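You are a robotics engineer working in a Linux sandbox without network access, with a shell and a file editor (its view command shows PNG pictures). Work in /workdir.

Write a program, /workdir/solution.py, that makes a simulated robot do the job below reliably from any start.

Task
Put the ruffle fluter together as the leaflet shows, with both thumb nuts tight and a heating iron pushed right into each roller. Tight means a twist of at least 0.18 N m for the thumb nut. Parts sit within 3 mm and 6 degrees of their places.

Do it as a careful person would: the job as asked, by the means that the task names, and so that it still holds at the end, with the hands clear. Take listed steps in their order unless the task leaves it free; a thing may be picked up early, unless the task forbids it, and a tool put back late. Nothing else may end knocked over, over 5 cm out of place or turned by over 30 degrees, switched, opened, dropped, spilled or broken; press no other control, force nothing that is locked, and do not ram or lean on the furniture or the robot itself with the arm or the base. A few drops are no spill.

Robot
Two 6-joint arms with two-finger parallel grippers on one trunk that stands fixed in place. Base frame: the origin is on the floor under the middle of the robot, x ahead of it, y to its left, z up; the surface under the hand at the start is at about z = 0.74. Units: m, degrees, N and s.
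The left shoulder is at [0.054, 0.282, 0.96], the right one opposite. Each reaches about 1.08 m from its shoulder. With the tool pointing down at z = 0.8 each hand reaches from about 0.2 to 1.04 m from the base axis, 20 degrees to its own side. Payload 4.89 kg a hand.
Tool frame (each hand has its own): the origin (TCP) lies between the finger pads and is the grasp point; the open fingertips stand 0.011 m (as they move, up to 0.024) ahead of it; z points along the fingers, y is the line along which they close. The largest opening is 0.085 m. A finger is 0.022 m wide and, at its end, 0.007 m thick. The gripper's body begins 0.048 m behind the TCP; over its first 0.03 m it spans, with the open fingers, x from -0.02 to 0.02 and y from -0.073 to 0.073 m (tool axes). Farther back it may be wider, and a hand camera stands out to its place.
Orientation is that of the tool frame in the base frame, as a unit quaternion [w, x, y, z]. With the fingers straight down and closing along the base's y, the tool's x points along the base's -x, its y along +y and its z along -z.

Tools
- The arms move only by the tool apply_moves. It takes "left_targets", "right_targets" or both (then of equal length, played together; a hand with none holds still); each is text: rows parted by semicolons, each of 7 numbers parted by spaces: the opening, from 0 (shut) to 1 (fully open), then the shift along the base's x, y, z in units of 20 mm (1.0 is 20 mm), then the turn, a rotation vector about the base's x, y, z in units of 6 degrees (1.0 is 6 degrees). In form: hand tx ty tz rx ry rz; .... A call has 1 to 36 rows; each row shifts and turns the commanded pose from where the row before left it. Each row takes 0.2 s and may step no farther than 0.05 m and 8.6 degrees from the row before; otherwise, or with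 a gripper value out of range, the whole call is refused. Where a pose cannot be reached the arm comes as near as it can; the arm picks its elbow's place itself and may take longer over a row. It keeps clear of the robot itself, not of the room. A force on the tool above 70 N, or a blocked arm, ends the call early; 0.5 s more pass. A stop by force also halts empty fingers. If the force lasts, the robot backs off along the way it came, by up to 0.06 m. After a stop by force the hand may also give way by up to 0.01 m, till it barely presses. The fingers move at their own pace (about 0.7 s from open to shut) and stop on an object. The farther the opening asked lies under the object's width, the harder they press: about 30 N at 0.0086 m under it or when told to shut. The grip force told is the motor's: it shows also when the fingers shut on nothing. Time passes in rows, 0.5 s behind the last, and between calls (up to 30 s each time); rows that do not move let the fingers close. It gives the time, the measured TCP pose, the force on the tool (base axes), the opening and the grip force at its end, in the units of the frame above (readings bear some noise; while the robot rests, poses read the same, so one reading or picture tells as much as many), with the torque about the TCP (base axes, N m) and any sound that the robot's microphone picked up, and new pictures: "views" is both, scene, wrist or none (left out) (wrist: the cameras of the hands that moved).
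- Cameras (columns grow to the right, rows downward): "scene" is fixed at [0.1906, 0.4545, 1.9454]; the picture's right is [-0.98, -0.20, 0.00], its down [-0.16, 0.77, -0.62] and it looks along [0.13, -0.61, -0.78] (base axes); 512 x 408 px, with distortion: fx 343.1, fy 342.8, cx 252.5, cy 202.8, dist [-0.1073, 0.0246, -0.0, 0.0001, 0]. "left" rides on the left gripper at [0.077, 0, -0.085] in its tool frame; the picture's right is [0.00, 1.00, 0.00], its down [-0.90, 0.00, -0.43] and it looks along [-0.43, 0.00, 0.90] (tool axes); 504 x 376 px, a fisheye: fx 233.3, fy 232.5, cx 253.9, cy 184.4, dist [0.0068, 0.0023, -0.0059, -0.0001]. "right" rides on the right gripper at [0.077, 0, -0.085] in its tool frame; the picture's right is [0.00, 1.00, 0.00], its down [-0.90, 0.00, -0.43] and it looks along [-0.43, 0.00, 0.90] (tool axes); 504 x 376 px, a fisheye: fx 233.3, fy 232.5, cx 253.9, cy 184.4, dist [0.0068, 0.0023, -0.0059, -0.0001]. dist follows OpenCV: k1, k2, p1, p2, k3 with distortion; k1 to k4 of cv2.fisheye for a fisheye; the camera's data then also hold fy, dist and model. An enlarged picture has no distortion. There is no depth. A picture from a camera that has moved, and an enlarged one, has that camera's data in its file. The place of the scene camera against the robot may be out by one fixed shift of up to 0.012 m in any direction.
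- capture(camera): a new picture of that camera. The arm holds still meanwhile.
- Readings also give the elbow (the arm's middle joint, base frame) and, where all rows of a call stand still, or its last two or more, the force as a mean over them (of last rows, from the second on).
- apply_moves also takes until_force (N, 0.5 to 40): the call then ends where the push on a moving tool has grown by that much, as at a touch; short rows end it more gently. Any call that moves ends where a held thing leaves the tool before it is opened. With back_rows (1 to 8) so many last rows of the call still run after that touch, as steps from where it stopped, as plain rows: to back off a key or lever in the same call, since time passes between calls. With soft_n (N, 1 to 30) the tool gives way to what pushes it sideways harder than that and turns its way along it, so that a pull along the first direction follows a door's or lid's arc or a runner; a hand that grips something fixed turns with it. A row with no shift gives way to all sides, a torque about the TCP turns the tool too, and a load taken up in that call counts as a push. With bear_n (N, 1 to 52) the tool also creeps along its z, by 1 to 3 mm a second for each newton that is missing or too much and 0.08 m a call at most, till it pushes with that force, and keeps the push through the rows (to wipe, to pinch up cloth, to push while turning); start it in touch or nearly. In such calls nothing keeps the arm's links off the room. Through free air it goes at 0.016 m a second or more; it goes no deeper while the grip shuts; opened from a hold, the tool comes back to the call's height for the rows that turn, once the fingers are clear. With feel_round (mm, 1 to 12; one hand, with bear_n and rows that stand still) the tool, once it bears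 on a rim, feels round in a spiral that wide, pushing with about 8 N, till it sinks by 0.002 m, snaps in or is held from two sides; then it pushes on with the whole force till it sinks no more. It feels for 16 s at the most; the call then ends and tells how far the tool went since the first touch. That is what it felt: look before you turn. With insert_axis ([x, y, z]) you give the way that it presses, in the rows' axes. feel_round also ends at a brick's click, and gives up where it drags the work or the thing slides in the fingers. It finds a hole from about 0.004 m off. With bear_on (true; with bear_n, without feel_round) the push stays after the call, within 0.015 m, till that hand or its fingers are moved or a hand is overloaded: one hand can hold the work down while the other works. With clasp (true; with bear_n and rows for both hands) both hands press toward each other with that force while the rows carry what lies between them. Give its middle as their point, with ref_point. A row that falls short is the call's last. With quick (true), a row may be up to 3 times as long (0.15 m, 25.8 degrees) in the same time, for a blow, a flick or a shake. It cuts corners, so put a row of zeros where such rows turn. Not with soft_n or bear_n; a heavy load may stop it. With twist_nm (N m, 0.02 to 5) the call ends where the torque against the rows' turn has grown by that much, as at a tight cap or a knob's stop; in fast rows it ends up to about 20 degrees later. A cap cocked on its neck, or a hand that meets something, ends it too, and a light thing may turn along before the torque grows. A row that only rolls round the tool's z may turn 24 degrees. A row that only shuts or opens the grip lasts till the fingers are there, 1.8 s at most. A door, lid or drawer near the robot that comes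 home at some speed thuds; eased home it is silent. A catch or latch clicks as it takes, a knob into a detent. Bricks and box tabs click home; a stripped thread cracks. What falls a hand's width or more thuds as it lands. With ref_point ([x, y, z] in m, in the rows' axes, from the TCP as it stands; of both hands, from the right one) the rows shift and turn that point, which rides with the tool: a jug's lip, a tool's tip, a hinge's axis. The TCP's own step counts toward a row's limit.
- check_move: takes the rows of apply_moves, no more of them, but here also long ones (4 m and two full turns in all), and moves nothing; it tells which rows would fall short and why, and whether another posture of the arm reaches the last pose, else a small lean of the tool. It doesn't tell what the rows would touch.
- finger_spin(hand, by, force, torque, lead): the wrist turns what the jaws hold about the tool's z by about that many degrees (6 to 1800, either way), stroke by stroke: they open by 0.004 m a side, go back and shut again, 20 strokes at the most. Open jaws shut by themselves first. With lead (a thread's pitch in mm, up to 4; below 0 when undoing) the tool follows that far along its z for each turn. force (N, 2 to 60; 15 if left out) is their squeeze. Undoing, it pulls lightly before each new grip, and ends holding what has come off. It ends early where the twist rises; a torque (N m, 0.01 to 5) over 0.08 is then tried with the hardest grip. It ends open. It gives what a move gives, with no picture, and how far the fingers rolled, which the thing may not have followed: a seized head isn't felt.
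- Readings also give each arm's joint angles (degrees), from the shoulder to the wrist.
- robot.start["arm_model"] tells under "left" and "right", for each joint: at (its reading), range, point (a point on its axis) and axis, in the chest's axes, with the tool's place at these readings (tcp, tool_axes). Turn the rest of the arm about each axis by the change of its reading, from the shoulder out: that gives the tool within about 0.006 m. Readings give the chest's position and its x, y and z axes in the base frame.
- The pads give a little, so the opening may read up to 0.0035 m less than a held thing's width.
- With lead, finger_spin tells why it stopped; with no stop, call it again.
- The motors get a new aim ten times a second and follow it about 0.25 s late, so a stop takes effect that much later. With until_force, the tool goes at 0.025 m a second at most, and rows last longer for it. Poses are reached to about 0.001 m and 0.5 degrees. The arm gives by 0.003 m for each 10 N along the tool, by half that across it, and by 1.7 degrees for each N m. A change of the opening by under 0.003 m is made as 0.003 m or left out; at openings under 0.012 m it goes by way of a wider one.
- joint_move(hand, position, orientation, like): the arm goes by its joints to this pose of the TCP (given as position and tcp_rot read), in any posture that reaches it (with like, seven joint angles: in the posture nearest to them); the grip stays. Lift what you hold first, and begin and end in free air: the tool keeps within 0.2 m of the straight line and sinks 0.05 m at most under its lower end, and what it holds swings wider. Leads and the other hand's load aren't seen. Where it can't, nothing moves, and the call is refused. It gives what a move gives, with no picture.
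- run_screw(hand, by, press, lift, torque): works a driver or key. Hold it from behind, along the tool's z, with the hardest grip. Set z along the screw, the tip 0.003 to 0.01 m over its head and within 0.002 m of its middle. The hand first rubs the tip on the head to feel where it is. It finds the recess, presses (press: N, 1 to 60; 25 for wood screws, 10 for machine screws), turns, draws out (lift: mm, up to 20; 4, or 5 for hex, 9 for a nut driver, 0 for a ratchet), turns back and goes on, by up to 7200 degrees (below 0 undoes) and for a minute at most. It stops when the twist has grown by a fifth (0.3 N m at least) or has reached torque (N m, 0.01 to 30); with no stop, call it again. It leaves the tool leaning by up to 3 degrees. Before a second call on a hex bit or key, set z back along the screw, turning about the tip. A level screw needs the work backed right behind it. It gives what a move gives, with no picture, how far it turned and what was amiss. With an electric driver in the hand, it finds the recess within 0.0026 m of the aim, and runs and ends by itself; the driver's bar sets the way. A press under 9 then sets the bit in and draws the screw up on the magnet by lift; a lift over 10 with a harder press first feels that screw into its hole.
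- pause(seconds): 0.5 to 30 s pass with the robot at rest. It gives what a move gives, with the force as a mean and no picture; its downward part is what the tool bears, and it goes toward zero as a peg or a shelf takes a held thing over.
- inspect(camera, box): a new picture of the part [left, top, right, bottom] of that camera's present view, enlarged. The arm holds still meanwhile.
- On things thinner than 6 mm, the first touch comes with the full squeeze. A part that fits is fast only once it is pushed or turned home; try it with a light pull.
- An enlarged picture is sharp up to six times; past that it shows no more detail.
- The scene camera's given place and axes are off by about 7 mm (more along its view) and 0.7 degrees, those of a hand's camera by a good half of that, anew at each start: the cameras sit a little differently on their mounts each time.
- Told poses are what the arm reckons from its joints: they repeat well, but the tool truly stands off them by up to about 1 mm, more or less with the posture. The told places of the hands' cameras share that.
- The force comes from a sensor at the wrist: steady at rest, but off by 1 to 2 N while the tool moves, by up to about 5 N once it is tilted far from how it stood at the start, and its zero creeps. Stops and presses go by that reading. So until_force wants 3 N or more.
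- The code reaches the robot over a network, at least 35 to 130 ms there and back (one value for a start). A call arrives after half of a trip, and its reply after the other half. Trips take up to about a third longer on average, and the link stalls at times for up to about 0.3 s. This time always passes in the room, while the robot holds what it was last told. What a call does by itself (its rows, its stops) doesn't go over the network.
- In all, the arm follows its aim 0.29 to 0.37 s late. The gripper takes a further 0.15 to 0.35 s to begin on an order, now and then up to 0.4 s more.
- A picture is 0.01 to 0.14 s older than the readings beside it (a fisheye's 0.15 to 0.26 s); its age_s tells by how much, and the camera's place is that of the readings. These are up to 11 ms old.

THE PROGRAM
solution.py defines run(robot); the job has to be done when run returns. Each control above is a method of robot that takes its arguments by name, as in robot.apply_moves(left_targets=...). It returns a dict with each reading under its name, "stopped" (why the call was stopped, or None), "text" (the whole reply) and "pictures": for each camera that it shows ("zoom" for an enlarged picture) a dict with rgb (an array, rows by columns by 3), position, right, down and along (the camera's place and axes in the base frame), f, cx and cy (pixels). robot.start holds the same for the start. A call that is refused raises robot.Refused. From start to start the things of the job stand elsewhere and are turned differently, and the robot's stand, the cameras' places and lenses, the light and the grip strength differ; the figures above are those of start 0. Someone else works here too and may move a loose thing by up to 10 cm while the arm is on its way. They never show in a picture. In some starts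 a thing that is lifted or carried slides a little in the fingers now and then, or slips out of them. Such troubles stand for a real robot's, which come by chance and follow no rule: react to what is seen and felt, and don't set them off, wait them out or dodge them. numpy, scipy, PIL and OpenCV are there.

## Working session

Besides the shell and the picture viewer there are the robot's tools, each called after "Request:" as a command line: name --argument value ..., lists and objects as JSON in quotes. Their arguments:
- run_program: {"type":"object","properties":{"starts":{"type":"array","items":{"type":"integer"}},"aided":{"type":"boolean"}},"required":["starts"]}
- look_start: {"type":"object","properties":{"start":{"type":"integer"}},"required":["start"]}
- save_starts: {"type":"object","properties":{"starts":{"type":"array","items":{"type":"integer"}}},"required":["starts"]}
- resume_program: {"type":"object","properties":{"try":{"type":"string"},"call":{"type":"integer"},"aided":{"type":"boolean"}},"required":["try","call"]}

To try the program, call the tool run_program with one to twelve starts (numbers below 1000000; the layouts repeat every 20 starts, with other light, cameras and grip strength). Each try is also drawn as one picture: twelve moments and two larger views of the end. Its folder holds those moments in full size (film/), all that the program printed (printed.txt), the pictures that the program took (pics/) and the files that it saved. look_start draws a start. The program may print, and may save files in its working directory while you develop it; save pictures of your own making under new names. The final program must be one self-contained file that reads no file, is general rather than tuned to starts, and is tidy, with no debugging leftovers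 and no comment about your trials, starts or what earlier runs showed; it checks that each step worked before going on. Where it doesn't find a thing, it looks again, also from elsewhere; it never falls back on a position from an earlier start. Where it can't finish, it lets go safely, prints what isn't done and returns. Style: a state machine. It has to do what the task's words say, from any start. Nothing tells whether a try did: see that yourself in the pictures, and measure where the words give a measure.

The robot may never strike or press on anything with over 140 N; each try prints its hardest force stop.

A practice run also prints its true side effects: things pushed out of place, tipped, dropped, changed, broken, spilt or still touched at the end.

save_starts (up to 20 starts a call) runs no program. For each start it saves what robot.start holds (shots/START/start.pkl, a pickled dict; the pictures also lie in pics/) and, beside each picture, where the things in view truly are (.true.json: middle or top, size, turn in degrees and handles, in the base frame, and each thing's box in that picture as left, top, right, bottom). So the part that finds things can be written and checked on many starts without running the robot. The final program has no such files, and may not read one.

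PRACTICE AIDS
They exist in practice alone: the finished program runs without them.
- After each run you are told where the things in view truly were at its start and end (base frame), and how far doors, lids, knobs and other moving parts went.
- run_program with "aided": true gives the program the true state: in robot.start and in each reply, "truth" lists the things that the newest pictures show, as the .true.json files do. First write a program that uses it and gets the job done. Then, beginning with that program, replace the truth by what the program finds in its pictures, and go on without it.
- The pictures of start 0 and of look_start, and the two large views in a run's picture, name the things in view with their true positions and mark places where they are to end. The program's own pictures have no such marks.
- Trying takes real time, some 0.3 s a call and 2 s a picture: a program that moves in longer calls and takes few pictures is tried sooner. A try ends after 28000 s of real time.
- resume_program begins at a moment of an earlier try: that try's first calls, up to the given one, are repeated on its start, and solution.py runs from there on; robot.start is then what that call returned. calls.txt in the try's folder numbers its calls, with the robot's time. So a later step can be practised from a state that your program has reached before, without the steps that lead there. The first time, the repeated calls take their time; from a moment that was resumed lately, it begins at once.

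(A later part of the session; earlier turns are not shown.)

```bash
cd /workdir; cat src/e_arm.py src/f_scene.py
```

```text
# ---------------------------------------------------------------- arms

DOWN = np.diag([-1.0, 1.0, -1.0])


def tool_axes(yaw, lean):
    """Fingers down, turned by yaw (degrees) and then leant by the rotation vector `lean`."""
    return Rotation.from_rotvec(lean).as_matrix() @ turn(Z, yaw)[:3, :3] @ DOWN


class Arm:
    """One arm with its gripper and camera."""

    LONGEST, SHORTEST, OFFSET, WRIST, HAND = 0.812, 0.2, 0.134, 0.1, 0.242

    def __init__(self, robot, side):
        self.robot, self.side = robot, side
        self.sign = 1 if side == "left" else -1
        self.base = np.add(robot.start["chest position"], robot.start["arm_model"][side]["point"][0])
        self.home = make_pose(DOWN, (0.42, self.sign * 0.58, 1.1))
        self.lens = robot.start["pictures"][side]
        self.sight = Sight()
        self.told_camera = CAMERA
        self.asked = FULL_OPENING
        self.still = False
        self.read(robot.start)

    def read(self, reply):
        w, x, y, z = reply[self.side + "_tcp_rot"]
        self.told = make_pose(Rotation.from_quat([x, y, z, w]).as_matrix(), reply[self.side + "_position"])
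        self.opening = reply[self.side + "_grip_width"]
        self.twist = reply[self.side + "_ft_torque"][2]
        return reply

    @property
    def pose(self):
        return moved(self.told, self.sight.offset)

    def linkage(self, pose):
        """The middles of the two inner wrist joints, and the roll and bend (degrees), at a tool pose."""
        outer = pose[:3, 3] - self.HAND * pose[:3, 2]
        pan = np.radians(self.bearing(outer))
        across = np.array([-np.sin(pan), np.cos(pan), 0])
        forward = unit(np.cross(pose[:3, 2], across))
        middle = outer - self.WRIST * forward
        roll = np.degrees(np.arctan2(pose[:3, 1] @ forward, -pose[:3, 0] @ forward))
        return middle, middle + self.sign * self.OFFSET * across, roll, angle_between(pose[:3, 2], across) - 90

    def slack(self, pose):
        """How far (m) the pose lies inside the arm's range; negative if outside."""
        _, inner, roll, bend = self.linkage(pose)
        span = np.linalg.norm(inner - self.base)
        return min(self.LONGEST - span, span - self.SHORTEST, (170 - abs(roll)) * 2 * MM, (65 - abs(bend)) * 2 * MM)

    def bodies(self, pose, opening):
        """The gripper and the wrist at a tool pose."""
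        return [(gripper_shape(round(min(opening, FULL_OPENING) / MM)), pose),
                *((joint_shape(), shift(*joint)) for joint in self.linkage(pose)[:2])]

    def bearing(self, place):
        """The direction (degrees) in which the arm stretches to that place."""
        out = (np.asarray(place) - self.base)[:2]
        return heading(out) + self.sign * np.degrees(np.arcsin(min(1, self.OFFSET / np.linalg.norm(out))))

    def yaw_and_lean(self, pose):
        lean = unit(np.cross(-Z, pose[:3, 2])) * np.radians(angle_between(-Z, pose[:3, 2]))
        yaw = heading(-Rotation.from_rotvec(-lean).apply(pose[:3, 0]))
        roll = self.linkage(pose)[2]
        near = self.bearing(pose[:3, 3] - self.HAND * pose[:3, 2]) - roll
        return near + (yaw - near + 180) % 360 - 180, lean

    def way(self, start, end, step):
        """Poses from start to end on a straight line, turning so that the wrist stays in its range."""
        (yaw0, lean0), (yaw1, lean1) = self.yaw_and_lean(start), self.yaw_and_lean(end)
        degrees = abs(yaw1 - yaw0) + np.degrees(np.linalg.norm(lean1 - lean0))
        n = int(max(gap(start, end)[0] / step, degrees / 8)) + 1
        return [make_pose(tool_axes(yaw0 + s * (yaw1 - yaw0), lean0 + s * (lean1 - lean0)),
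                          start[:3, 3] + s * (end[:3, 3] - start[:3, 3])) for s in np.arange(1, n + 1) / n]

    def play(self, poses, **options):
        """Runs through the poses. Gives the reason if the robot stopped on the way."""
        rows, last = [], self.pose
        for pose in poses:
            spin = Rotation.from_matrix(pose[:3, :3] @ last[:3, :3].T).as_rotvec(degrees=True)
            row = (self.asked / FULL_OPENING, *(pose[:3, 3] - last[:3, 3]) / 0.02, *spin / 6)
            rows.append(" ".join(f"{v:.5f}" for v in row))
            last = pose
        self.still = False
        for first in range(0, len(rows), 36):
            targets = {self.side + "_targets": ";".join(rows[first:first + 36])}
            stopped = self.read(self.robot.apply_moves(**targets, **options))["stopped"]
            if stopped:
                return stopped
        return None

    def move(self, *waypoints, step=0.04, **options):
        poses, last = [], self.pose
        for waypoint in waypoints:
            poses += self.way(last, waypoint, step)
            last = waypoint
        return self.play(poses, **options)

    def go(self, *waypoints, step=0.04):
        """A move through free air."""
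        stopped = self.move(*waypoints, step=step)
        if not stopped and gap(self.pose, waypoints[-1])[0] > 5 * MM:
            stopped = self.move(waypoints[-1], step=step)
        if stopped:
            raise Trouble(f"the {self.side} hand was stopped: {stopped}")
        if gap(self.pose, waypoints[-1])[0] > 8 * MM:
            raise OutOfReach(f"the {self.side} hand fell short of its aim")

    def feel(self, pose, force):
        """A slow move that ends at a touch. Gives the reason if it ended early."""
        return self.move(pose, step=5 * MM, until_force=force)

    def wriggle(self, way):
        """Presses along that way and feels round until the held part sinks in."""
        self.play([self.pose] * 2, bear_n=10, feel_round=2, insert_axis=[float(v) for v in way])

    def spin(self, torque, pitch):
        """Screws on what lies between the fingers, for a minute at most. Gives whether it has got stiff."""
        reply = self.read(self.robot.finger_spin(hand=self.side, by=1800, torque=torque, lead=pitch))
        self.asked, self.still = self.opening, False
        return bool(reply["stopped"])

    def wrench(self, enough):
        """One slow clockwise stroke, in the hardest grip, on what stands between the open fingers.
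        Gives the twist (N m) that it bore; the stroke ends early where that is enough."""
        self.rest()
        opening, twists, most = self.asked, [self.twist], 0
        self.set_opening(0)
        while most < enough and len(twists) <= 10:
            self.play([swung(self.pose, self.pose[:3, 3], Z, -6)])
            twists.append(self.twist)
            most = max(most, np.mean(twists[-2:]) - twists[0])
        self.set_opening(opening)
        return most

    def trim(self, pose, within=0.4 * MM):
        """Goes to a pose close by and takes out the small error that the joints' friction leaves."""
        for _ in range(4):
            distance, angle = gap(self.pose, pose)
            if distance < within and angle < 0.3:
                return
            self.go(pose, step=0.01)

    def set_opening(self, opening):
        self.asked = float(np.clip(opening, 0, FULL_OPENING))
        self.play([self.pose] * 3)

    def rest(self):
        if not self.still:
            self.read(self.robot.pause(seconds=0.6))
            self.still = True

    def camera(self, pose):
        return pose @ self.told_camera @ self.sight.mount

    def look(self, points, margin):
        """An enlarged picture of the points and of what lies within that margin of them."""
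        self.rest()
        local = carry(inverse(self.camera(self.pose)), np.reshape(points, (-1, 3)))
        rays = np.arccos(unit(local)[:, 2:]) * unit(local[:, :2])
        spread = np.arctan(margin / np.linalg.norm(local, axis=1, keepdims=True))
        low, high = self.lens["f"] * (rays - spread).min(0), self.lens["f"] * (rays + spread).max(0)
        centre, half = (self.lens["cx"], self.lens["cy"]) + (low + high) / 2, max(42, (high - low).max() / 2)
        size = np.array(self.lens["rgb"].shape[1::-1])
        centre = np.clip(centre, 40, size - 40)
        box = np.r_[np.maximum(centre - half, 0), np.minimum(centre + half, size)]
        reply = self.robot.inspect(camera=self.side, box=[int(round(v)) for v in box])
        view = View(reply["pictures"]["zoom"], self.sight)
        self.told_camera = make_pose(CAMERA[:3, :3], carry(inverse(self.told), view.told[:3, 3]))
        view.gripper = gripper_shape(round(self.opening / MM), True), self.pose
        return view

    def viewpoint(self, point, distance, slant, azimuth=0):
        """The tool pose from which the camera sees the point from that distance, clear of the fingers,
        on a ray that leaves the vertical by `slant`, towards `azimuth` off the arm's own bearing."""
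        facing = turn(Z, self.bearing(point) + azimuth)
        axes = (facing @ turn(Y, 9.5 - slant))[:3, :3] @ DOWN
        return make_pose(axes, point - distance * carry(facing @ turn(Y, -slant), -Z) - axes @ CAMERA[:3, 3])


# ---------------------------------------------------------------- what is on the table

@dataclass(eq=False)
class Thing:
    kind: Kind
    pose: np.ndarray
    quality: float = 1.0    # how well the pictures bore it out

    @property
    def body(self):
        return self.kind.shape, self.pose

    @property
    def middle(self):
        return carry(self.pose, self.kind.shape.middle)

    @property
    def hull(self):
        return carry(self.pose, self.kind.shape.hull)

    def distance(self, other, most):
        return separation(*self.body, *other.body, most)


class Ground:
    """A map of the table: where it is free, and how high the unknown things on it may stand."""

    CORNER, CELLS, CELL = np.array([0.2, -0.62]), (200, 250), 5 * MM
    STEEPNESS = (1.75, 3.5)

    def __init__(self, views, level, bodies, earlier=None):
        self.level = level
        steps = np.moveaxis(np.indices(self.CELLS), 0, -1)
        self.places = np.dstack([self.CORNER + steps * self.CELL, np.full(self.CELLS, level)])
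        seen, bare, explained = np.zeros((3, *self.CELLS), np.uint8)
        for view in views:
            pixels = view.project(self.places)
            inside = view.inside(pixels)
            columns, rows = np.round(pixels[inside]).astype(int).T
            seen[inside] |= 1 - view.silhouette([view.gripper], 6)[rows, columns]
            bare[inside] |= view.bare(level)[rows, columns]
            explained[inside] |= view.silhouette(bodies, 10)[rows, columns]
        if earlier:
            bare |= earlier.free & (seen == 0)
        free = cv2.morphologyEx(bare | explained, cv2.MORPH_CLOSE, np.ones((2, 2), np.uint8))
        pieces = cv2.connectedComponents(cv2.morphologyEx(free, cv2.MORPH_OPEN, disc(1)), connectivity=4)[1]
        self.free = pieces == np.bincount(pieces[pieces > 0], minlength=2).argmax()
        self.depths = distance_transform_edt(~self.free, self.CELL)
        table = self.places[self.free & (bare > 0)]
        rise = distance_transform_edt(~self.free, np.multiply(self.STEEPNESS, self.CELL))
        on_or_beyond = self.outline(np.vstack([table, table + X]))
        self.heights = np.where(on_or_beyond & ~self.free, np.minimum(rise + 5 * MM, 0.24), 0)

    def cells(self, points):
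        cells = np.round((points[:, :2] - self.CORNER) / self.CELL).astype(np.int32)
        return np.clip(cells, 0, np.subtract(self.CELLS, 1)).astype(np.int32)

    def outline(self, points):
        """The cells within the convex hull of the points."""
        hull = cv2.convexHull(np.ascontiguousarray(self.cells(points)[:, ::-1]))
        return cv2.fillConvexPoly(np.zeros(self.CELLS, np.uint8), hull, 1) > 0

    def depth(self, point):
        """How far a point is from where the table is free."""
        return self.depths[tuple(self.cells(point[None])[0])]

    def clearance(self, points):
        """The table's level is well known, so that a small gap to it counts for more."""
        heights = self.heights[tuple(self.cells(points).T)]
        above = points[:, 2] - self.level
        return np.where(heights > 0, (above - heights) / 2, 2 * above).min()


class Scene:
    """What is known of the table and the things on it."""

    def __init__(self):
        self.frame = self.rack = self.ground = self.workplace = None
        self.steps, self.loose, self.fitted = leaflet_steps(), [], {}

    @property
    def undone(self):
        return [step for step in self.steps if step not in self.fitted]

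    def lacks(self, kind):
        """Whether fewer parts of the kind are known than are still needed."""
        return sum(thing.kind is kind for thing in self.loose) < sum(step.kind is kind for step in self.undone)

    def in_fluter(self, thing):
        """The thing's pose in the fluter's axes."""
        return inverse(self.frame.pose) @ thing.pose

    def leads_to(self, thing, step):
        """Whether the thing is in the step's place or on its way into it."""
        return thing.kind is step.kind and any(variant.is_under_way(self.in_fluter(thing)) for variant in step.variants())

    def on_the_way(self, step):
        return [thing for thing in self.loose if self.leads_to(thing, step)]

    def is_begun(self, thing):
        return any(self.leads_to(thing, step) for step in self.undone)

    def has_room(self, thing):
        """Whether the thing is above the table and no known thing takes up the same place. A part may sit
        on a stud or in a bore that is meant for it."""
        core = carry(thing.pose, np.vstack([(corners + corners.mean(0)) / 2 for corners in thing.kind.shape.corners]))
        passed = (RACK, CRANK, PLAIN) if thing.kind is IRON else (RACK,)
        others = [other for other in (self.loose if self.is_begun(thing) else self.things()) if other.kind not in passed]
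        return core[:, 2].min() > self.level - 4 * MM and all(
            other.kind.shape.distance(carry(inverse(other.pose), core), MM) > -2 * MM
            and other.distance(thing, MM) > -4 * MM for other in others)

    @property
    def level(self):
        return self.frame.pose[2, 3] if self.frame else 0.74

    def things(self, without=None):
        return [thing for thing in (self.frame, self.rack, *self.fitted.values(), *self.loose)
                if thing and thing is not without]

    def bodies(self, without=None):
        return [thing.body for thing in self.things(without)]

    def clearance(self, bodies, most, without=None):
        """The bodies' least distance from anything, if it is under `most`."""
        room = most
        for shape, pose in bodies if self.ground else ():
            room = min(room, self.ground.clearance(carry(pose, shape.ribs)))
            for other in self.bodies(without):
                if room > 0:
                    room = min(room, separation(shape, pose, *other, room))
        return room

    def free_spots(self, thing):
        """Spots on the table for the thing, among the other parts; the roomy and near ones first.
        Gives for each the ways (direction up, pose) in which the thing fits there."""
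        kind, ground, free = thing.kind, self.ground, self.ground.free.copy()
        for other in self.things(without=thing):
            free &= ~ground.outline(other.hull)
        room = distance_transform_edt(free, ground.CELL)
        off_frame = np.linalg.norm(ground.places - self.frame.middle, axis=2)
        merit = (np.minimum(room - kind.shape.radius, 0.06) + 0.3 * np.minimum(off_frame, 0.2)
                 - 0.05 * np.linalg.norm(ground.places - thing.middle, axis=2)
                 - 0.3 * np.maximum(np.linalg.norm(ground.places - (0.58, 0, self.level), axis=2), 0.2))
        left = self.workplace & (room > 25 * MM)
        while left.any():
            spot = ground.places[left][merit[left].argmax()]
            left &= np.linalg.norm(ground.places - spot, axis=2) > 0.08
            ways = [(up, kind.lying(up, self.level, spot, yaw)) for up in kind.ups for yaw in range(0, 360, 45)]
            ways = [way for way in ways if room[tuple(ground.cells(carry(way[1], kind.shape.ribs)).T)].min() > 12 * MM]
            if ways:
                yield ways


class Hands:
    """The two arms. Only one of them is out over the table at a time."""

    def __init__(self, robot, scene):
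        self.arms = [Arm(robot, side) for side in ("right", "left")]
        self.scene = scene

    def route(self, arm, goal, load):
        """Up, across and down, no higher than is needed to pass over everything."""
        def clear(pose):
            bodies = arm.bodies(pose, max(arm.opening, arm.asked)) + [(shape, pose @ grasp) for shape, grasp in load]
            return self.scene.clearance(bodies, 0.02) > 0.014

        def raised(pose):
            return next((above for above in (moved(pose, up * Z) for up in np.arange(0, 0.25, 0.012)) if clear(above)), pose)

        distance, angle = gap(arm.pose, goal)
        if distance < 0.012 and angle < 10:
            return [goal]
        ends = raised(arm.pose), raised(goal)
        for height in self.scene.level + np.arange(0.07, 0.37, 0.02):
            start, end = (at_height(pose, max(height, pose[2, 3])) for pose in ends)
            if all(clear(pose) for pose in arm.way(start, end, 0.02)):
                break
        return [start, end, goal]

    def travel(self, arm, goal, load=()):
        """Takes the hand to the goal. Its load is a list of shapes with their poses in the tool's axes."""
        for other in self.arms:
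            if other is not arm:
                self.park(other)
        arm.go(*self.route(arm, goal, load))

    def park(self, arm):
        if gap(arm.pose, arm.home)[0] > 0.02:
            arm.go(*self.route(arm, arm.home, ()))

    def look(self, arm, points, margin, without=None):
        view = arm.look(points, margin)
        view.hiders = [view.gripper, *self.scene.bodies(without)]
        return view

    def can_stand(self, arm, pose):
        return arm.slack(pose) > 0.01 and self.scene.clearance(arm.bodies(pose, FULL_OPENING), 0.03) > 0.025

    def look_from(self, stands, point, radius, without=None):
        """A picture from the first of the stands (arm, tool pose) that is within reach and clear."""
        for arm, pose in stands:
            if self.can_stand(arm, pose):
                with contextlib.suppress(OutOfReach):
                    self.travel(arm, pose)
                    return self.look(arm, point, radius, without)
        raise Trouble("there is no place to look from")

    def look_about(self, arms, point, radius, distance, slant, azimuth):
        """A picture from that side (see Arm.viewpoint), or from as near to it as a hand gets."""
        changes = sorted(itertools.product(range(len(arms)), (0, 1, 2), range(0, 61 - slant, 5), (1, 0.7, 0.4, 0)),
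                         key=lambda c: 20 * c[0] + 12 * c[1] + c[2] + abs(azimuth) * (1 - c[3]) / 2)
        return self.look_from(((arms[k], arms[k].viewpoint(point, distance + 0.04 * farther, slant + more, azimuth * share))
                               for k, farther, more, share in changes), point, radius)

    def nearest_first(self, point):
        """The arms, the one that has the shorter way to the point first."""
        return sorted(self.arms, key=lambda arm: np.linalg.norm(arm.pose[:3, 3] - point))

    def looks_at(self, thing, distance, margin, ways):
        """Pictures from different sides, first from that which shows most of the thing and of where it
        is along those ways."""
        shape, others = thing.kind.shape, self.scene.bodies(without=thing)
        stands, middle = [], thing.middle
        for (rank, arm), farther, slant, azimuth in itertools.product(enumerate(self.nearest_first(middle)), (0, 1),
                                                                      (5, 20, 35, 50), range(-120, 121, 30)):
            pose = arm.viewpoint(middle, distance + 0.06 * farther, slant, azimuth)
            eye = arm.camera(pose)[:3, 3]
            points = carry(thing.pose, shape.outline(carry(inverse(thing.pose), eye))[0])[::3]
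            shown = (~hidden(points, eye, others)).sum()
            across = np.linalg.norm(np.cross(unit(eye - middle), ways), axis=1).prod()
            stands.append((shown * across * 0.75 ** (rank + farther) * (1 - abs(azimuth) / 900), arm, pose))
        stands = [stand[1:] for stand in sorted(stands, key=lambda stand: -stand[0])]
        while stands:
            view = self.look_from(stands, middle, shape.radius + margin, without=thing)
            yield view
            stands = [(arm, pose) for arm, pose in stands
                      if angle_between(arm.camera(pose)[:3, 3] - middle, view.eye - middle) > 30 and self.can_stand(arm, pose)]
```

```bash
cd /workdir; cat src/ff_survey.py src/g_plan.py
```

```text
# ---------------------------------------------------------------- finding the parts

FLAT = (3, 3, 0, 0, 0, 6)    # leeway of a thing whose height and tilt are known
LYING = (3, 3, 0.5, 0.3, 0.3, 6)
ANYHOW = (4, 4, 8, 8, 8, 8)
MAYBE, LIKELY, SURE = 0.42, 0.5, 0.7    # quality of a find


def all_yaws(kind, up, rough):
    if kind is NUT and up[2]:
        return [0]
    return np.arange(0, 360, np.degrees(2.2 * rough / kind.shape.radius))


def likeliest(things):
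    return max(things, key=lambda thing: thing.quality)


def rated(views, kind, fit):
    """The fit as a thing. Its quality tells of its edges, its colour and how much of it shows."""
    ribs = carry(fit.pose, kind.shape.ribs[::3])
    shown = min(views[0].inside(views[0].project(ribs)).mean(),
                3 * max(1 - hidden(ribs, view.eye, view.hiders).mean() for view in views))
    quality = 0.65 * fit.share + 0.35 * np.mean([view.stands_out(kind, fit.pose) for view in views])
    return Thing(kind, fit.pose, quality * min(1, 0.55 + shown / 2))


def find(views, kind, *arguments, **options):
    return likeliest(rated(views, kind, fit) for fit in fits_from(views, kind.shape, *arguments, **options))


def in_fingers(view, shape, pose, tool, doubt):
    """Fits a held part, which may have sunk or turned between the pads. One picture tells little of
    depth, so that a slide is believed only if it fits better by `doubt`, and a level one by twice that."""
    closing, pads = tool[:3, 1], carry(tool, (0, 0, 0.015))
    level = unit(np.cross(Z, closing))
    down, shown = np.cross(level, closing), unit(np.cross(pads - view.eye, closing))
    likely = unit(shown @ down * down + shown @ level * level / 6)
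    step = np.degrees(2 * MM / np.linalg.norm(carry(pose, shape.hull) - pads, axis=1).max())

    def fitted(starts, leeway, way, **options):
        axes = np.column_stack([np.cross(closing, way), closing, way])
        return best_fit([view], shape, starts, leeway, axes=axes, centre=pads, **options)

    starts = [moved(pose, aside * MM * closing) for aside in (-1.6, -0.8, 0, 0.8, 1.6)]
    pose = fitted(starts, (0, 0.5, 0, 1, 0, 1), down, rough=MM).pose
    fit = fitted([pose], (0, 0.5, 3, 1, 5, 1), likely, rough=0.7 * MM)
    for shifts, gain in (([0], doubt), ((-6, -3, 0, 3, 6), 2 * doubt)):
        starts = [moved(swung(pose, pads, closing, k * step), (x * level + z * down) * MM)
                  for k in range(-7, 8) for x in shifts for z in range(-4, 11, 2)]
        if fit.share + gain < 0.92:
            other = fitted(starts, (max(shifts), 0.5, 3, 1, 5, 1), down, rough=MM, tries=6)
            fit = other if other.share > fit.share + gain else fit
    return fit


def either_way(views, thing, leeway, slide=8 * MM):
    """Fits a thing anew where it lies, or turned over if that fits clearly better."""
    kind = thing.kind
    others = [flip for flip in flips(kind.shape.middle) if all(gap(flip, twin)[1] > 1 for twin in kind.twins)]
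    same, *turned = (best_fit(views, kind.shape, [thing.pose @ flip], leeway, slide) for flip in [np.eye(4), *others])
    return best([same, *(fit for fit in turned if fit.merit > same.merit + 12)])


def shaken(views, thing):
    """Tries starts all round a thing's pose, as long as that gives a better one."""
    step = np.degrees(3 * MM / thing.kind.shape.radius)
    for _ in range(3):
        middle, across = thing.middle, np.cross(Z, thing.pose[:3, 0]) + 1e-6
        starts = [moved(swung(swung(thing.pose, middle, across, pitch * step), middle, Z, yaw * step), up * 4 * MM * Z)
                  for yaw in range(-2, 3) for pitch in range(-2, 3) for up in (-1, 0, 1)]
        last, thing = thing, likeliest([thing, find(views, thing.kind, starts, ANYHOW, 6 * MM, tries=8)])
        if thing.quality < last.quality + 0.02:
            break
    return thing


def with_crank(views, roller):
    """The roller as the crank roller, if a crank shows at one of its ends."""
    for view in views:
        view.hiders.append(roller.body)
    starts = [roller.pose @ end @ spin for end in END_FOR_END for spin in all_round(X, 6)]
    crank = find(views, CRANK_ARM, starts, (1, 1, 1, 4, 1, 1), axes=roller.pose[:3, :3], tries=6)
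    for view in views:
        view.hiders.pop()
    if crank.quality < MAYBE:
        return roller
    start = min(starts, key=lambda pose: gap(pose, crank.pose)[1])
    return Thing(CRANK, refine(views, CRANK.shape, start, (1, 1, 1, 4, 1, 1), 2 * MM, start[:3, :3]), roller.quality)


def search(view, kind, level, ups, known=(), ground=None):
    """Fits the kind, lying on that level, to each patch of its colour and about its size."""
    shape = kind.shape
    narrow, wide, long = np.sort(shape.size)
    slender, rough = long > 2 * wide, max(1.5 * MM, shape.radius / 25)
    for middle, direction, length, width in view.patches(kind.tints, level + shape.size[2] / 2, 2 * long, known):
        if length < 0.45 * long or width < 0.3 * narrow or ground and ground.depth(middle) > wide / 2 + 15 * MM:
            continue
        lengthwise = direction + np.array([[0, -3, 3], [180, 177, 183]])
        yield likeliest(find([view], kind, [kind.lying(up, level, middle, yaw) for yaw in yaws],
                             LYING, abs(length - long) / 2 + 0.25 * wide, rough) for up in ups
                        for yaws in (lengthwise if slender and length > 1.8 * width else [all_yaws(kind, up, rough)]))


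class Surveyor:
    """Looks over the table and enters what it finds in the scene."""

    # Each round looks from other places: the shift of the tiles, the slant and the azimuth.
    ROUNDS = (((0, 0), 5, 0), ((-0.06, 0.07), 15, 45), ((0.05, -0.07), 15, -45))

    def __init__(self, hands):
        self.hands, self.scene = hands, hands.scene
        self.rounds = 0

    def survey(self):
        """Finds the loose parts anew, other than those that are on their way into the fluter."""
        scene, again = self.scene, self.scene.workplace is not None
        views = self.take_tiles()
        if not scene.frame:
            self.measure_frame(views)
        scene.loose = list(filter(scene.is_begun, scene.loose))
        scene.ground = Ground(views, scene.level, scene.bodies(), scene.ground)
        kinds = (CRANK, PLAIN, YOKE, FEED, IRON, NUT, HALF, DOUBLE, BUFFER)
        for kind in kinds:
            self.take_in(kind, self.lying_as_usual(views, kind), trusted=kind not in (CRANK, PLAIN, IRON))
        self.find_rack(views)
        if again and any(map(scene.lacks, kinds)):
            frame_views = self.look_in_frame(kinds)
            for kind in kinds:
                self.take_in(kind, self.fallen(views + frame_views, kind))
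        scene.ground = Ground(views, scene.level, scene.bodies(), scene.ground)
        if not again:
            scene.workplace = scene.ground.outline(np.vstack([thing.hull for thing in scene.things()]))

    def seek(self, kind, point):
        """Looks round a point for a part that has left it."""
        scene, point = self.scene, np.array([*point[:2], self.scene.level + 0.02])
        off_frame = np.abs(carry(inverse(scene.frame.pose), point)[:2])
        frame_views = self.look_in_frame([kind]) if (off_frame < (0.1, 0.06)).all() else []
        if scene.lacks(kind):
            arms = self.hands.nearest_first(point)
            views = [self.hands.look_about(arms, point, 0.15, 0.38, *side) for side in ((5, 0), (25, 60), (25, -60))]
            self.take_in(kind, self.lying_as_usual(views, kind))
            if scene.lacks(kind) and not frame_views and np.linalg.norm(off_frame) < 0.2:
                frame_views = self.look_in_frame([kind])
            self.take_in(kind, self.fallen(views + frame_views, kind))

    def look_in_frame(self, kinds):
        """Looks for parts that have stuck on the way to their places. Gives the pictures."""
        views = self.circle_frame(self.hands.nearest_first(self.scene.frame.middle)[0])
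        for kind in kinds:
            self.take_in(kind, self.stuck(views, kind), trusted=kind is IRON)
        return views

    def take_tiles(self):
        (dx, dy), slant, azimuth = self.ROUNDS[self.rounds % len(self.ROUNDS)]
        self.rounds += 1
        views = []
        for arm, rows in zip(self.hands.arms, ((-0.31, -0.07), (0.41, 0.17))):
            own = []
            for x, y in (*((x, rows[0]) for x in (0.43, 0.67, 0.91)), *((x, rows[1]) for x in (0.91, 0.67, 0.43))):
                point = np.array([x + dx, y + dy, self.scene.level + 0.01])
                own.append(self.hands.look_about([arm], point, 0.15, 0.4, slant, azimuth))
            if arm.sight.table_colour is None:
                arm.sight.learn_colour(own)
            views += own
        return views

    def circle_frame(self, arm):
        sides = (0.26, 25, 90), (0.28, 5, 45), (0.26, 42, 0), (0.28, 5, -45), (0.26, 25, -90)
        return [self.hands.look_about([arm], self.scene.frame.middle, 0.115, *side) for side in sides]

    def measure_frame(self, views):
        """Finds the frame, and by it how each camera sits on its hand."""
        scene = self.scene
        found = [thing for view in views for thing in search(view, FRAME, scene.level, [Z])]
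        if not found:
            raise Trouble("the frame is not to be seen")
        try:
            rough = likeliest(found).pose
            scene.frame = Thing(FRAME, shift(*rough[:2, 3], scene.level) @ turn(Z, heading(rough[:3, 0])))
            scene.ground = Ground(views, scene.level, scene.bodies())
            poses = {}
            for arm in self.hands.nearest_first(scene.frame.middle):
                close_views = self.circle_frame(arm)
                for view in close_views:
                    view.hiders = [view.gripper]
                poses[arm] = calibrate(close_views, scene.frame.pose)
            scene.frame = Thing(FRAME, between(*poses.values(), 0.5))
            for arm, pose in poses.items():
                arm.sight.offset = (scene.frame.pose - pose)[:3, 3]
        except Trouble:
            scene.frame = None
            raise

    def on_levels(self, views, kind, levels, any_way_up=False):
        """What may be a part of that kind that lies so high above the table, the best first."""
        scene, kind, found = self.scene, PLAIN if kind is CRANK else kind, []
        ups = kind.ups if any_way_up else kind.ups[:kind.usual]
        alike = [thing.body for thing in scene.things() if set(thing.kind.tints) & set(kind.tints)]
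        for view, level in itertools.product(views, levels):
            view.hiders = [view.gripper, *scene.bodies()]
            found += search(view, kind, scene.level + level * MM, ups, alike, scene.ground)
        return sorted(found, key=lambda thing: -thing.quality)

    def lying_as_usual(self, views, kind):
        yield from self.on_levels(views, kind, [{IRON: 27, PLAIN: 15, CRANK: 15}.get(kind, 0)])

    def stuck(self, views, kind):
        """What may be a part that sits somewhere on the way to its place, straight or askew. An iron
        in its bore shows none of its colour and is known by its edges alone."""
        scene, tilt = self.scene, np.degrees(5 * MM / kind.shape.radius)
        sought = PLAIN if kind is CRANK else kind
        for view in views:
            view.hiders = [view.gripper, *scene.bodies()]
        for step in [step for step in scene.undone if step.kind is kind][:2]:
            starts = [scene.frame.pose @ swung(pose, carry(pose, kind.shape.middle), axis, k * tilt)
                      for pose in map(step.before, np.arange(0, step.lead_in, 4 * MM))
                      for axis, k in ((X, 0), *itertools.product((X, Y, Z), (-2, -1, 1, 2)))]
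            fits = fits_from(views, sought.shape, starts, ANYHOW, rough=2 * MM, tries=8)
            if kind is IRON and best(fits).merit > 25:
                yield Thing(IRON, best(fits).pose)
            else:
                yield likeliest(rated(views, sought, fit) for fit in fits)

    def fallen(self, views, kind):
        """What may be a part that lies any way up on the table or on the frame's plate."""
        yield from self.on_levels(views, kind, (0, 12), any_way_up=True)

    def take_in(self, kind, guesses, trusted=False):
        """Enters the guesses that prove true, until no part of the kind is lacking. Only a clear and
        trusted find goes without a closer look."""
        scene, refuted = self.scene, []
        for guess in guesses if scene.lacks(kind) else ():
            if guess.quality < MAYBE or not scene.has_room(guess) or any(guess.distance(other, MM) < 0 for other in refuted):
                continue
            thing = guess if trusted and guess.quality > SURE else self.examine(guess)
            if thing.quality > LIKELY and scene.has_room(thing) and scene.lacks(thing.kind):
                scene.loose.append(thing)
            else:
                refuted.append(guess)
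            if not scene.lacks(kind) or len(refuted) > 3:
                break

    def examine(self, guess):
        """Measures a thing close up, from above and from its side."""
        kind, level, middle = guess.kind, self.scene.level, guess.middle
        shape, slender = kind.shape, kind in (PLAIN, IRON)
        views = [next(self.hands.looks_at(guess, 0.2 + shape.radius / 2, 0.045 if slender else 0.02, ways))
                 for ways in ([X, Y] * 3, [Z] + [guess.pose[:3, 0]] * 3 * slender)]
        found = [find(views, kind, [guess.pose], ANYHOW, 6 * MM)]
        if slender:
            flat = likeliest(find(views[:1], kind, [swung(guess.pose, middle, Z, end + yaw) for yaw in np.arange(-9, 10, 1.5)],
                                  (4, 4, 8, 0, 0, 4), 20 * MM, 2 * MM, tries=4) for end in (0, 180))
            middle, across = flat.middle, np.cross(Z, flat.pose[:3, 0])
            starts = [moved(swung(flat.pose, middle, across, pitch), (level + height * MM - middle[2]) * Z)
                      for height in range(5, 52, 4) for pitch in range(-12, 13, 3)]
            found.append(find(views, kind, starts, ANYHOW, 12 * MM, 2 * MM, tries=5))
        else:
            found += [find(views, kind, [kind.lying(up, level + z, middle, yaw) for yaw in all_yaws(kind, up, 1.5 * MM)
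                                         for z in (0, 12 * MM)], ANYHOW, 10 * MM) for up in kind.ups]
        thing = likeliest(list(filter(self.scene.has_room, found)) or found)
        thing = shaken(views, rated(views, kind, either_way(views, thing, ANYHOW)))
        return with_crank(views, thing) if kind is PLAIN else thing

    def find_rack(self, views):
        """The rack has the table's colour; it is sought under the things that lie up in the air."""
        scene, starts = self.scene, [self.scene.rack.pose] if self.scene.rack else []
        for thing in scene.loose:
            if thing.kind in (PLAIN, CRANK, IRON) and thing.pose[2, 3] > scene.level + 0.03:
                base = at_height(shift(*thing.pose[:3, 3]), scene.level) @ turn(Z, heading(thing.pose[:3, 0]))
                slots = ((51, 52.3), (51, 97.5)) if thing.kind is IRON else ((0, 0), (0, -60))
                starts += [base @ shift(x * MM) @ end @ shift(y=-y * MM) for x, y in slots for end in END_FOR_END]
        if starts:
            middle = np.median([start[:3, 3] for start in starts], axis=0)
            near = sorted(views, key=lambda view: np.linalg.norm(view.project(middle) - view.centre))[:3]
            for view in near:
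                view.hiders = [view.gripper, *scene.bodies(without=scene.rack)]
            scene.rack = Thing(RACK, best_fit(near, RACK.shape, starts, FLAT, 8 * MM, 2 * MM).pose)


# ---------------------------------------------------------------- planning a move

HOVER = 35 * MM      # how far before a part the hand stops to look at it
LET_GO = 7 * MM      # how much the fingers open to let go
FREE_SPOT = "free spot"
IN_THE_OPEN = "in the open"


@dataclass
class Plan:
    arm: Arm
    thing: Thing
    grip: Grip
    opening: float      # of the fingers on their way to the part
    goal: Step
    stand_off: float    # how far before its place the part is let go
    cost: float


def tightness(grip, room, slack):
    """The cost of little room round the hand and of little slack in the arm's reach. Shut fingers
    only ever feel their way, and may graze."""
    if room < (2 if grip.width else 0.2) * MM or slack < 4 * MM:
        return np.inf
    return 0.12 * max(0, 9 - room / MM) ** 2 + 0.08 * max(0, 40 - slack / MM)


class Planner:
    """Chooses a hand and a grip with which a part can be both taken and put in its place."""

    def __init__(self, hands):
        self.arms, self.scene = hands.arms, hands.scene

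    def taking(self, arm, thing, grip):
        """The cost of taking the thing by that grip, and the opening with which to come."""
        tool = thing.pose @ grip.tool
        way_in = [tool @ shift(z=-back) for back in (0, HOVER / 2, HOVER)]
        way_out = [moved(tool, up * Z) for up in (0, 0.02, 0.045, 0.09)]
        slack = min(arm.slack(pose) for pose in way_in + way_out)
        if np.isinf(tightness(grip, 1, slack)):
            return np.inf, 0
        room = self.scene.clearance([body for pose in way_out for body in arm.bodies(pose, grip.width)], 9 * MM, thing)
        options = []
        for spare in (12 * MM, 7 * MM) if grip.width else (0,):
            bodies = [body for pose in way_in for body in arm.bodies(pose, grip.width + spare)]
            own = not grip.width or separation(*bodies[0], *thing.body, 4 * MM) > 2.5 * MM
            options.append((tightness(grip, own * self.scene.clearance(bodies, room, thing), slack) + (spare < 0.01) * 1.5,
                            grip.width + spare))
        return min(options)

    def putting(self, arm, thing, grip, goal):
        """The cost of putting the thing in that place by that grip, and the stand-off at which to let go."""
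        frame = self.scene.frame.pose
        tool, back = frame @ goal.place @ grip.tool, -frame[:3, :3] @ goal.way_in
        slack = min(arm.slack(pose) for pose in (tool, moved(tool, back * goal.lead_in + 0.05 * Z)))
        if goal.screwed:
            slack = min(slack, (100 - abs(arm.linkage(tool)[2])) * MM)
        offsets = [*np.arange(goal.lead_in, goal.may_slide + 2 * MM, -0.015), *np.arange(goal.may_slide, -MM / 2, -2 * MM)]
        options, room = [(np.inf, 0)], 9 * MM
        for offset in offsets:
            if np.isinf(tightness(grip, room, slack)):
                break
            pose = moved(tool, back * offset)
            bodies = [arm.bodies(pose, grip.width)[0], *arm.bodies(pose, grip.width and grip.width + LET_GO)]
            room = self.scene.clearance(bodies, room, thing)
            if offset < goal.may_slide + MM / 2:
                options.append((tightness(grip, room, slack) + 0.2 * offset / MM, offset))
        return min(options)

    def plan(self, thing, goals, grips=None):
        """The cheapest way to bring the thing to one of the goals, or None."""
        grips = grips or thing.kind.grips
        tools = np.array([grip.tool for grip in grips])
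        taken = thing.pose @ tools
        put = self.scene.frame.pose @ np.array([goal.place for goal in goals])[:, None] @ tools
        tilt_taken, tilt_put = (np.degrees(np.arccos(np.clip(-poses[..., 2, 2], -1, 1))) for poses in (taken, put))
        least = ((tilt_taken / 25) ** 2 + (tilt_put / 25) ** 2 + [grip.cost for grip in grips]
                 + np.array([[goal.cost] for goal in goals]))
        least[(np.maximum(tilt_taken, tilt_put) > 62) | (tilt_put > [[3 if goal.screwed else 90] for goal in goals])] = np.inf
        takings, puttings, chosen = {}, {}, None
        for g, k in zip(*np.unravel_index(np.argsort(least, axis=None), least.shape)):
            if least[g, k] >= (chosen.cost - 0.3 if chosen else np.inf):
                break
            for arm in self.arms:
                if (arm, k) not in takings:
                    takings[arm, k] = self.taking(arm, thing, grips[k])
                cost, opening = takings[arm, k]
                cost += least[g, k]
                if cost < (chosen.cost if chosen else np.inf):
                    key = arm, grips[k].width, *np.round(put[g, k].ravel() / MM).astype(int)
                    if key not in puttings:
                        puttings[key] = self.putting(arm, thing, grips[k], goals[g])
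                    extra, stand_off = puttings[key]
                    if cost + extra < (chosen.cost if chosen else np.inf):
                        chosen = Plan(arm, thing, grips[k], opening, goals[g], stand_off, cost + extra)
        return chosen

    def places_for(self, step, thing):
        """The ways in which the thing may go into the step's place. The crank may hang askew at first."""
        begun = [variant for variant in step.variants() if variant.is_under_way(self.scene.in_fluter(thing))]
        if step.kind is CRANK and not begun:
            return [replace(step, place=step.place @ turn(X, roll), cost=abs(roll)) for roll in range(-180, 180, 15)]
        return begun[:1] or step.variants()

    def rests_for(self, thing, step=None):
        """For a few spots in turn, the ways to lay the thing there; cheapest are those that leave it the
        right way up for the step."""
        kind, to_frame = thing.kind, inverse(self.scene.frame.pose)
        wanted = [(step.place @ twin)[2, :3] for twin in kind.twins] if step else kind.ups[:kind.usual]
        spins = all_round(X) if kind in (PLAIN, IRON) else [np.eye(4)]
        for ways in itertools.islice(self.scene.free_spots(thing), 4):
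            yield [Step(FREE_SPOT, kind, to_frame @ pose @ spin, 30 * MM, 2 * MM,
                        cost=min(angle_between(up, good) for good in wanted) / 3) for up, pose in ways for spin in spins]

    def rest_for_held(self, arm, thing, grip):
        """A place on the table for a part that is already held by that grip, or None."""
        for rests in self.rests_for(thing):
            tilts = [angle_between(-Z, (rest.place @ grip.tool)[:3, 2]) for rest in rests]
            costs = {rest: rest.cost + (tilt / 25) ** 2 + self.putting(arm, thing, grip, rest)[0]
                     for rest, tilt in zip(rests, tilts) if tilt < min(tilts) + 30}
            if np.isfinite(min(costs.values())):
                return min(costs, key=costs.get)
        return None

    def set_aside(self, thing, step=None):
        return next(filter(None, (self.plan(thing, rests) for rests in self.rests_for(thing, step))), None)

    def with_fingertips(self, thing, goals):
        """A plan to move the thing by setting the shut fingers on its top."""
        hull, presses = thing.hull, []
        top = hull[hull[:, 2] > hull[:, 2].max() - 2 * MM].mean(0)
        leans = (0, 0), *itertools.product((12, 25, 40), range(0, 360, 45))
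        for yaw, (lean, side) in itertools.product(range(0, 360, 30), leans):
            axes = tool_axes(yaw, np.radians(lean) * carry(turn(Z, side), X))
            place = top + lean / 4 * MM * Z - tip_reach(0) * axes[:, 2]
            presses.append(Grip(inverse(thing.pose) @ make_pose(axes, place), 0))
        return goals and self.plan(thing, [replace(goal, may_slide=0) for goal in goals], presses)

    def press_home(self, thing, step):
        """A plan to push a part down that has stuck in its fork."""
        goal = self.places_for(step, thing)[0]
        thing.pose = self.scene.frame.pose @ goal.before(goal.short_by(self.scene.in_fluter(thing)))
        return self.with_fingertips(thing, [goal])

    def draw_out(self, thing):
        """A plan to drag a thing clear that is too hemmed in to be gripped."""
        def room(by):
            there = Thing(thing.kind, moved(thing.pose, by + 2 * MM * Z))
            return min(there.distance(other, 0.02) for other in scene.things(without=thing))

        scene, goals = self.scene, []
        for way in (carry(spin, 0.04 * X) for spin in all_round(Z, 30)):
            free = scene.ground.depth(thing.middle + way) == 0
            if free and min(room(share * way) for share in (0.1, 0.25, 0.5, 0.75, 1)) > min(room(0 * way), MM) - MM / 2:
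                outward = np.linalg.norm((thing.middle + way - scene.frame.middle)[:2])
                goals.append(Step(IN_THE_OPEN, thing.kind, inverse(scene.frame.pose) @ moved(thing.pose, way), 30 * MM,
                                  cost=(0.3 - outward - room(way)) / (3 * MM)))
        return self.with_fingertips(thing, goals)

    def next_move(self, step):
        """The next move towards the step: the step itself, or what makes way for it."""
        def cheapest(plans):
            return min(filter(None, plans), key=lambda plan: plan.cost, default=None)

        scene = self.scene
        placed = Thing(step.kind, scene.frame.pose @ step.place)
        at_place = [thing for thing in scene.loose if thing.distance(placed, 0.03) < 0.015]
        begun = scene.on_the_way(step)
        parts = (begun or [thing for thing in at_place if thing.kind is step.kind]
                 or [thing for thing in scene.loose if thing.kind is step.kind])
        if not parts:
            raise Trouble(f"no {step.kind.name} is to be seen")
        in_the_way = [thing for thing in at_place if thing.kind is not step.kind]
        neighbours = [other for other in scene.loose for part in parts
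                      if other.kind is not step.kind and other.distance(part, 0.05) < 0.04]
        plan = (cheapest(map(self.set_aside, in_the_way)) or cheapest(map(self.draw_out, in_the_way))
                or cheapest(self.plan(part, self.places_for(step, part)) for part in parts)
                or cheapest(self.press_home(part, step) for part in begun if step.may_slide)
                or cheapest(self.set_aside(part, step) for part in parts)
                or cheapest(map(self.set_aside, neighbours)) or cheapest(map(self.draw_out, parts)))
        if not plan:
            raise Trouble(f"the {step.kind.name} cannot be taken where it lies")
        return plan
```

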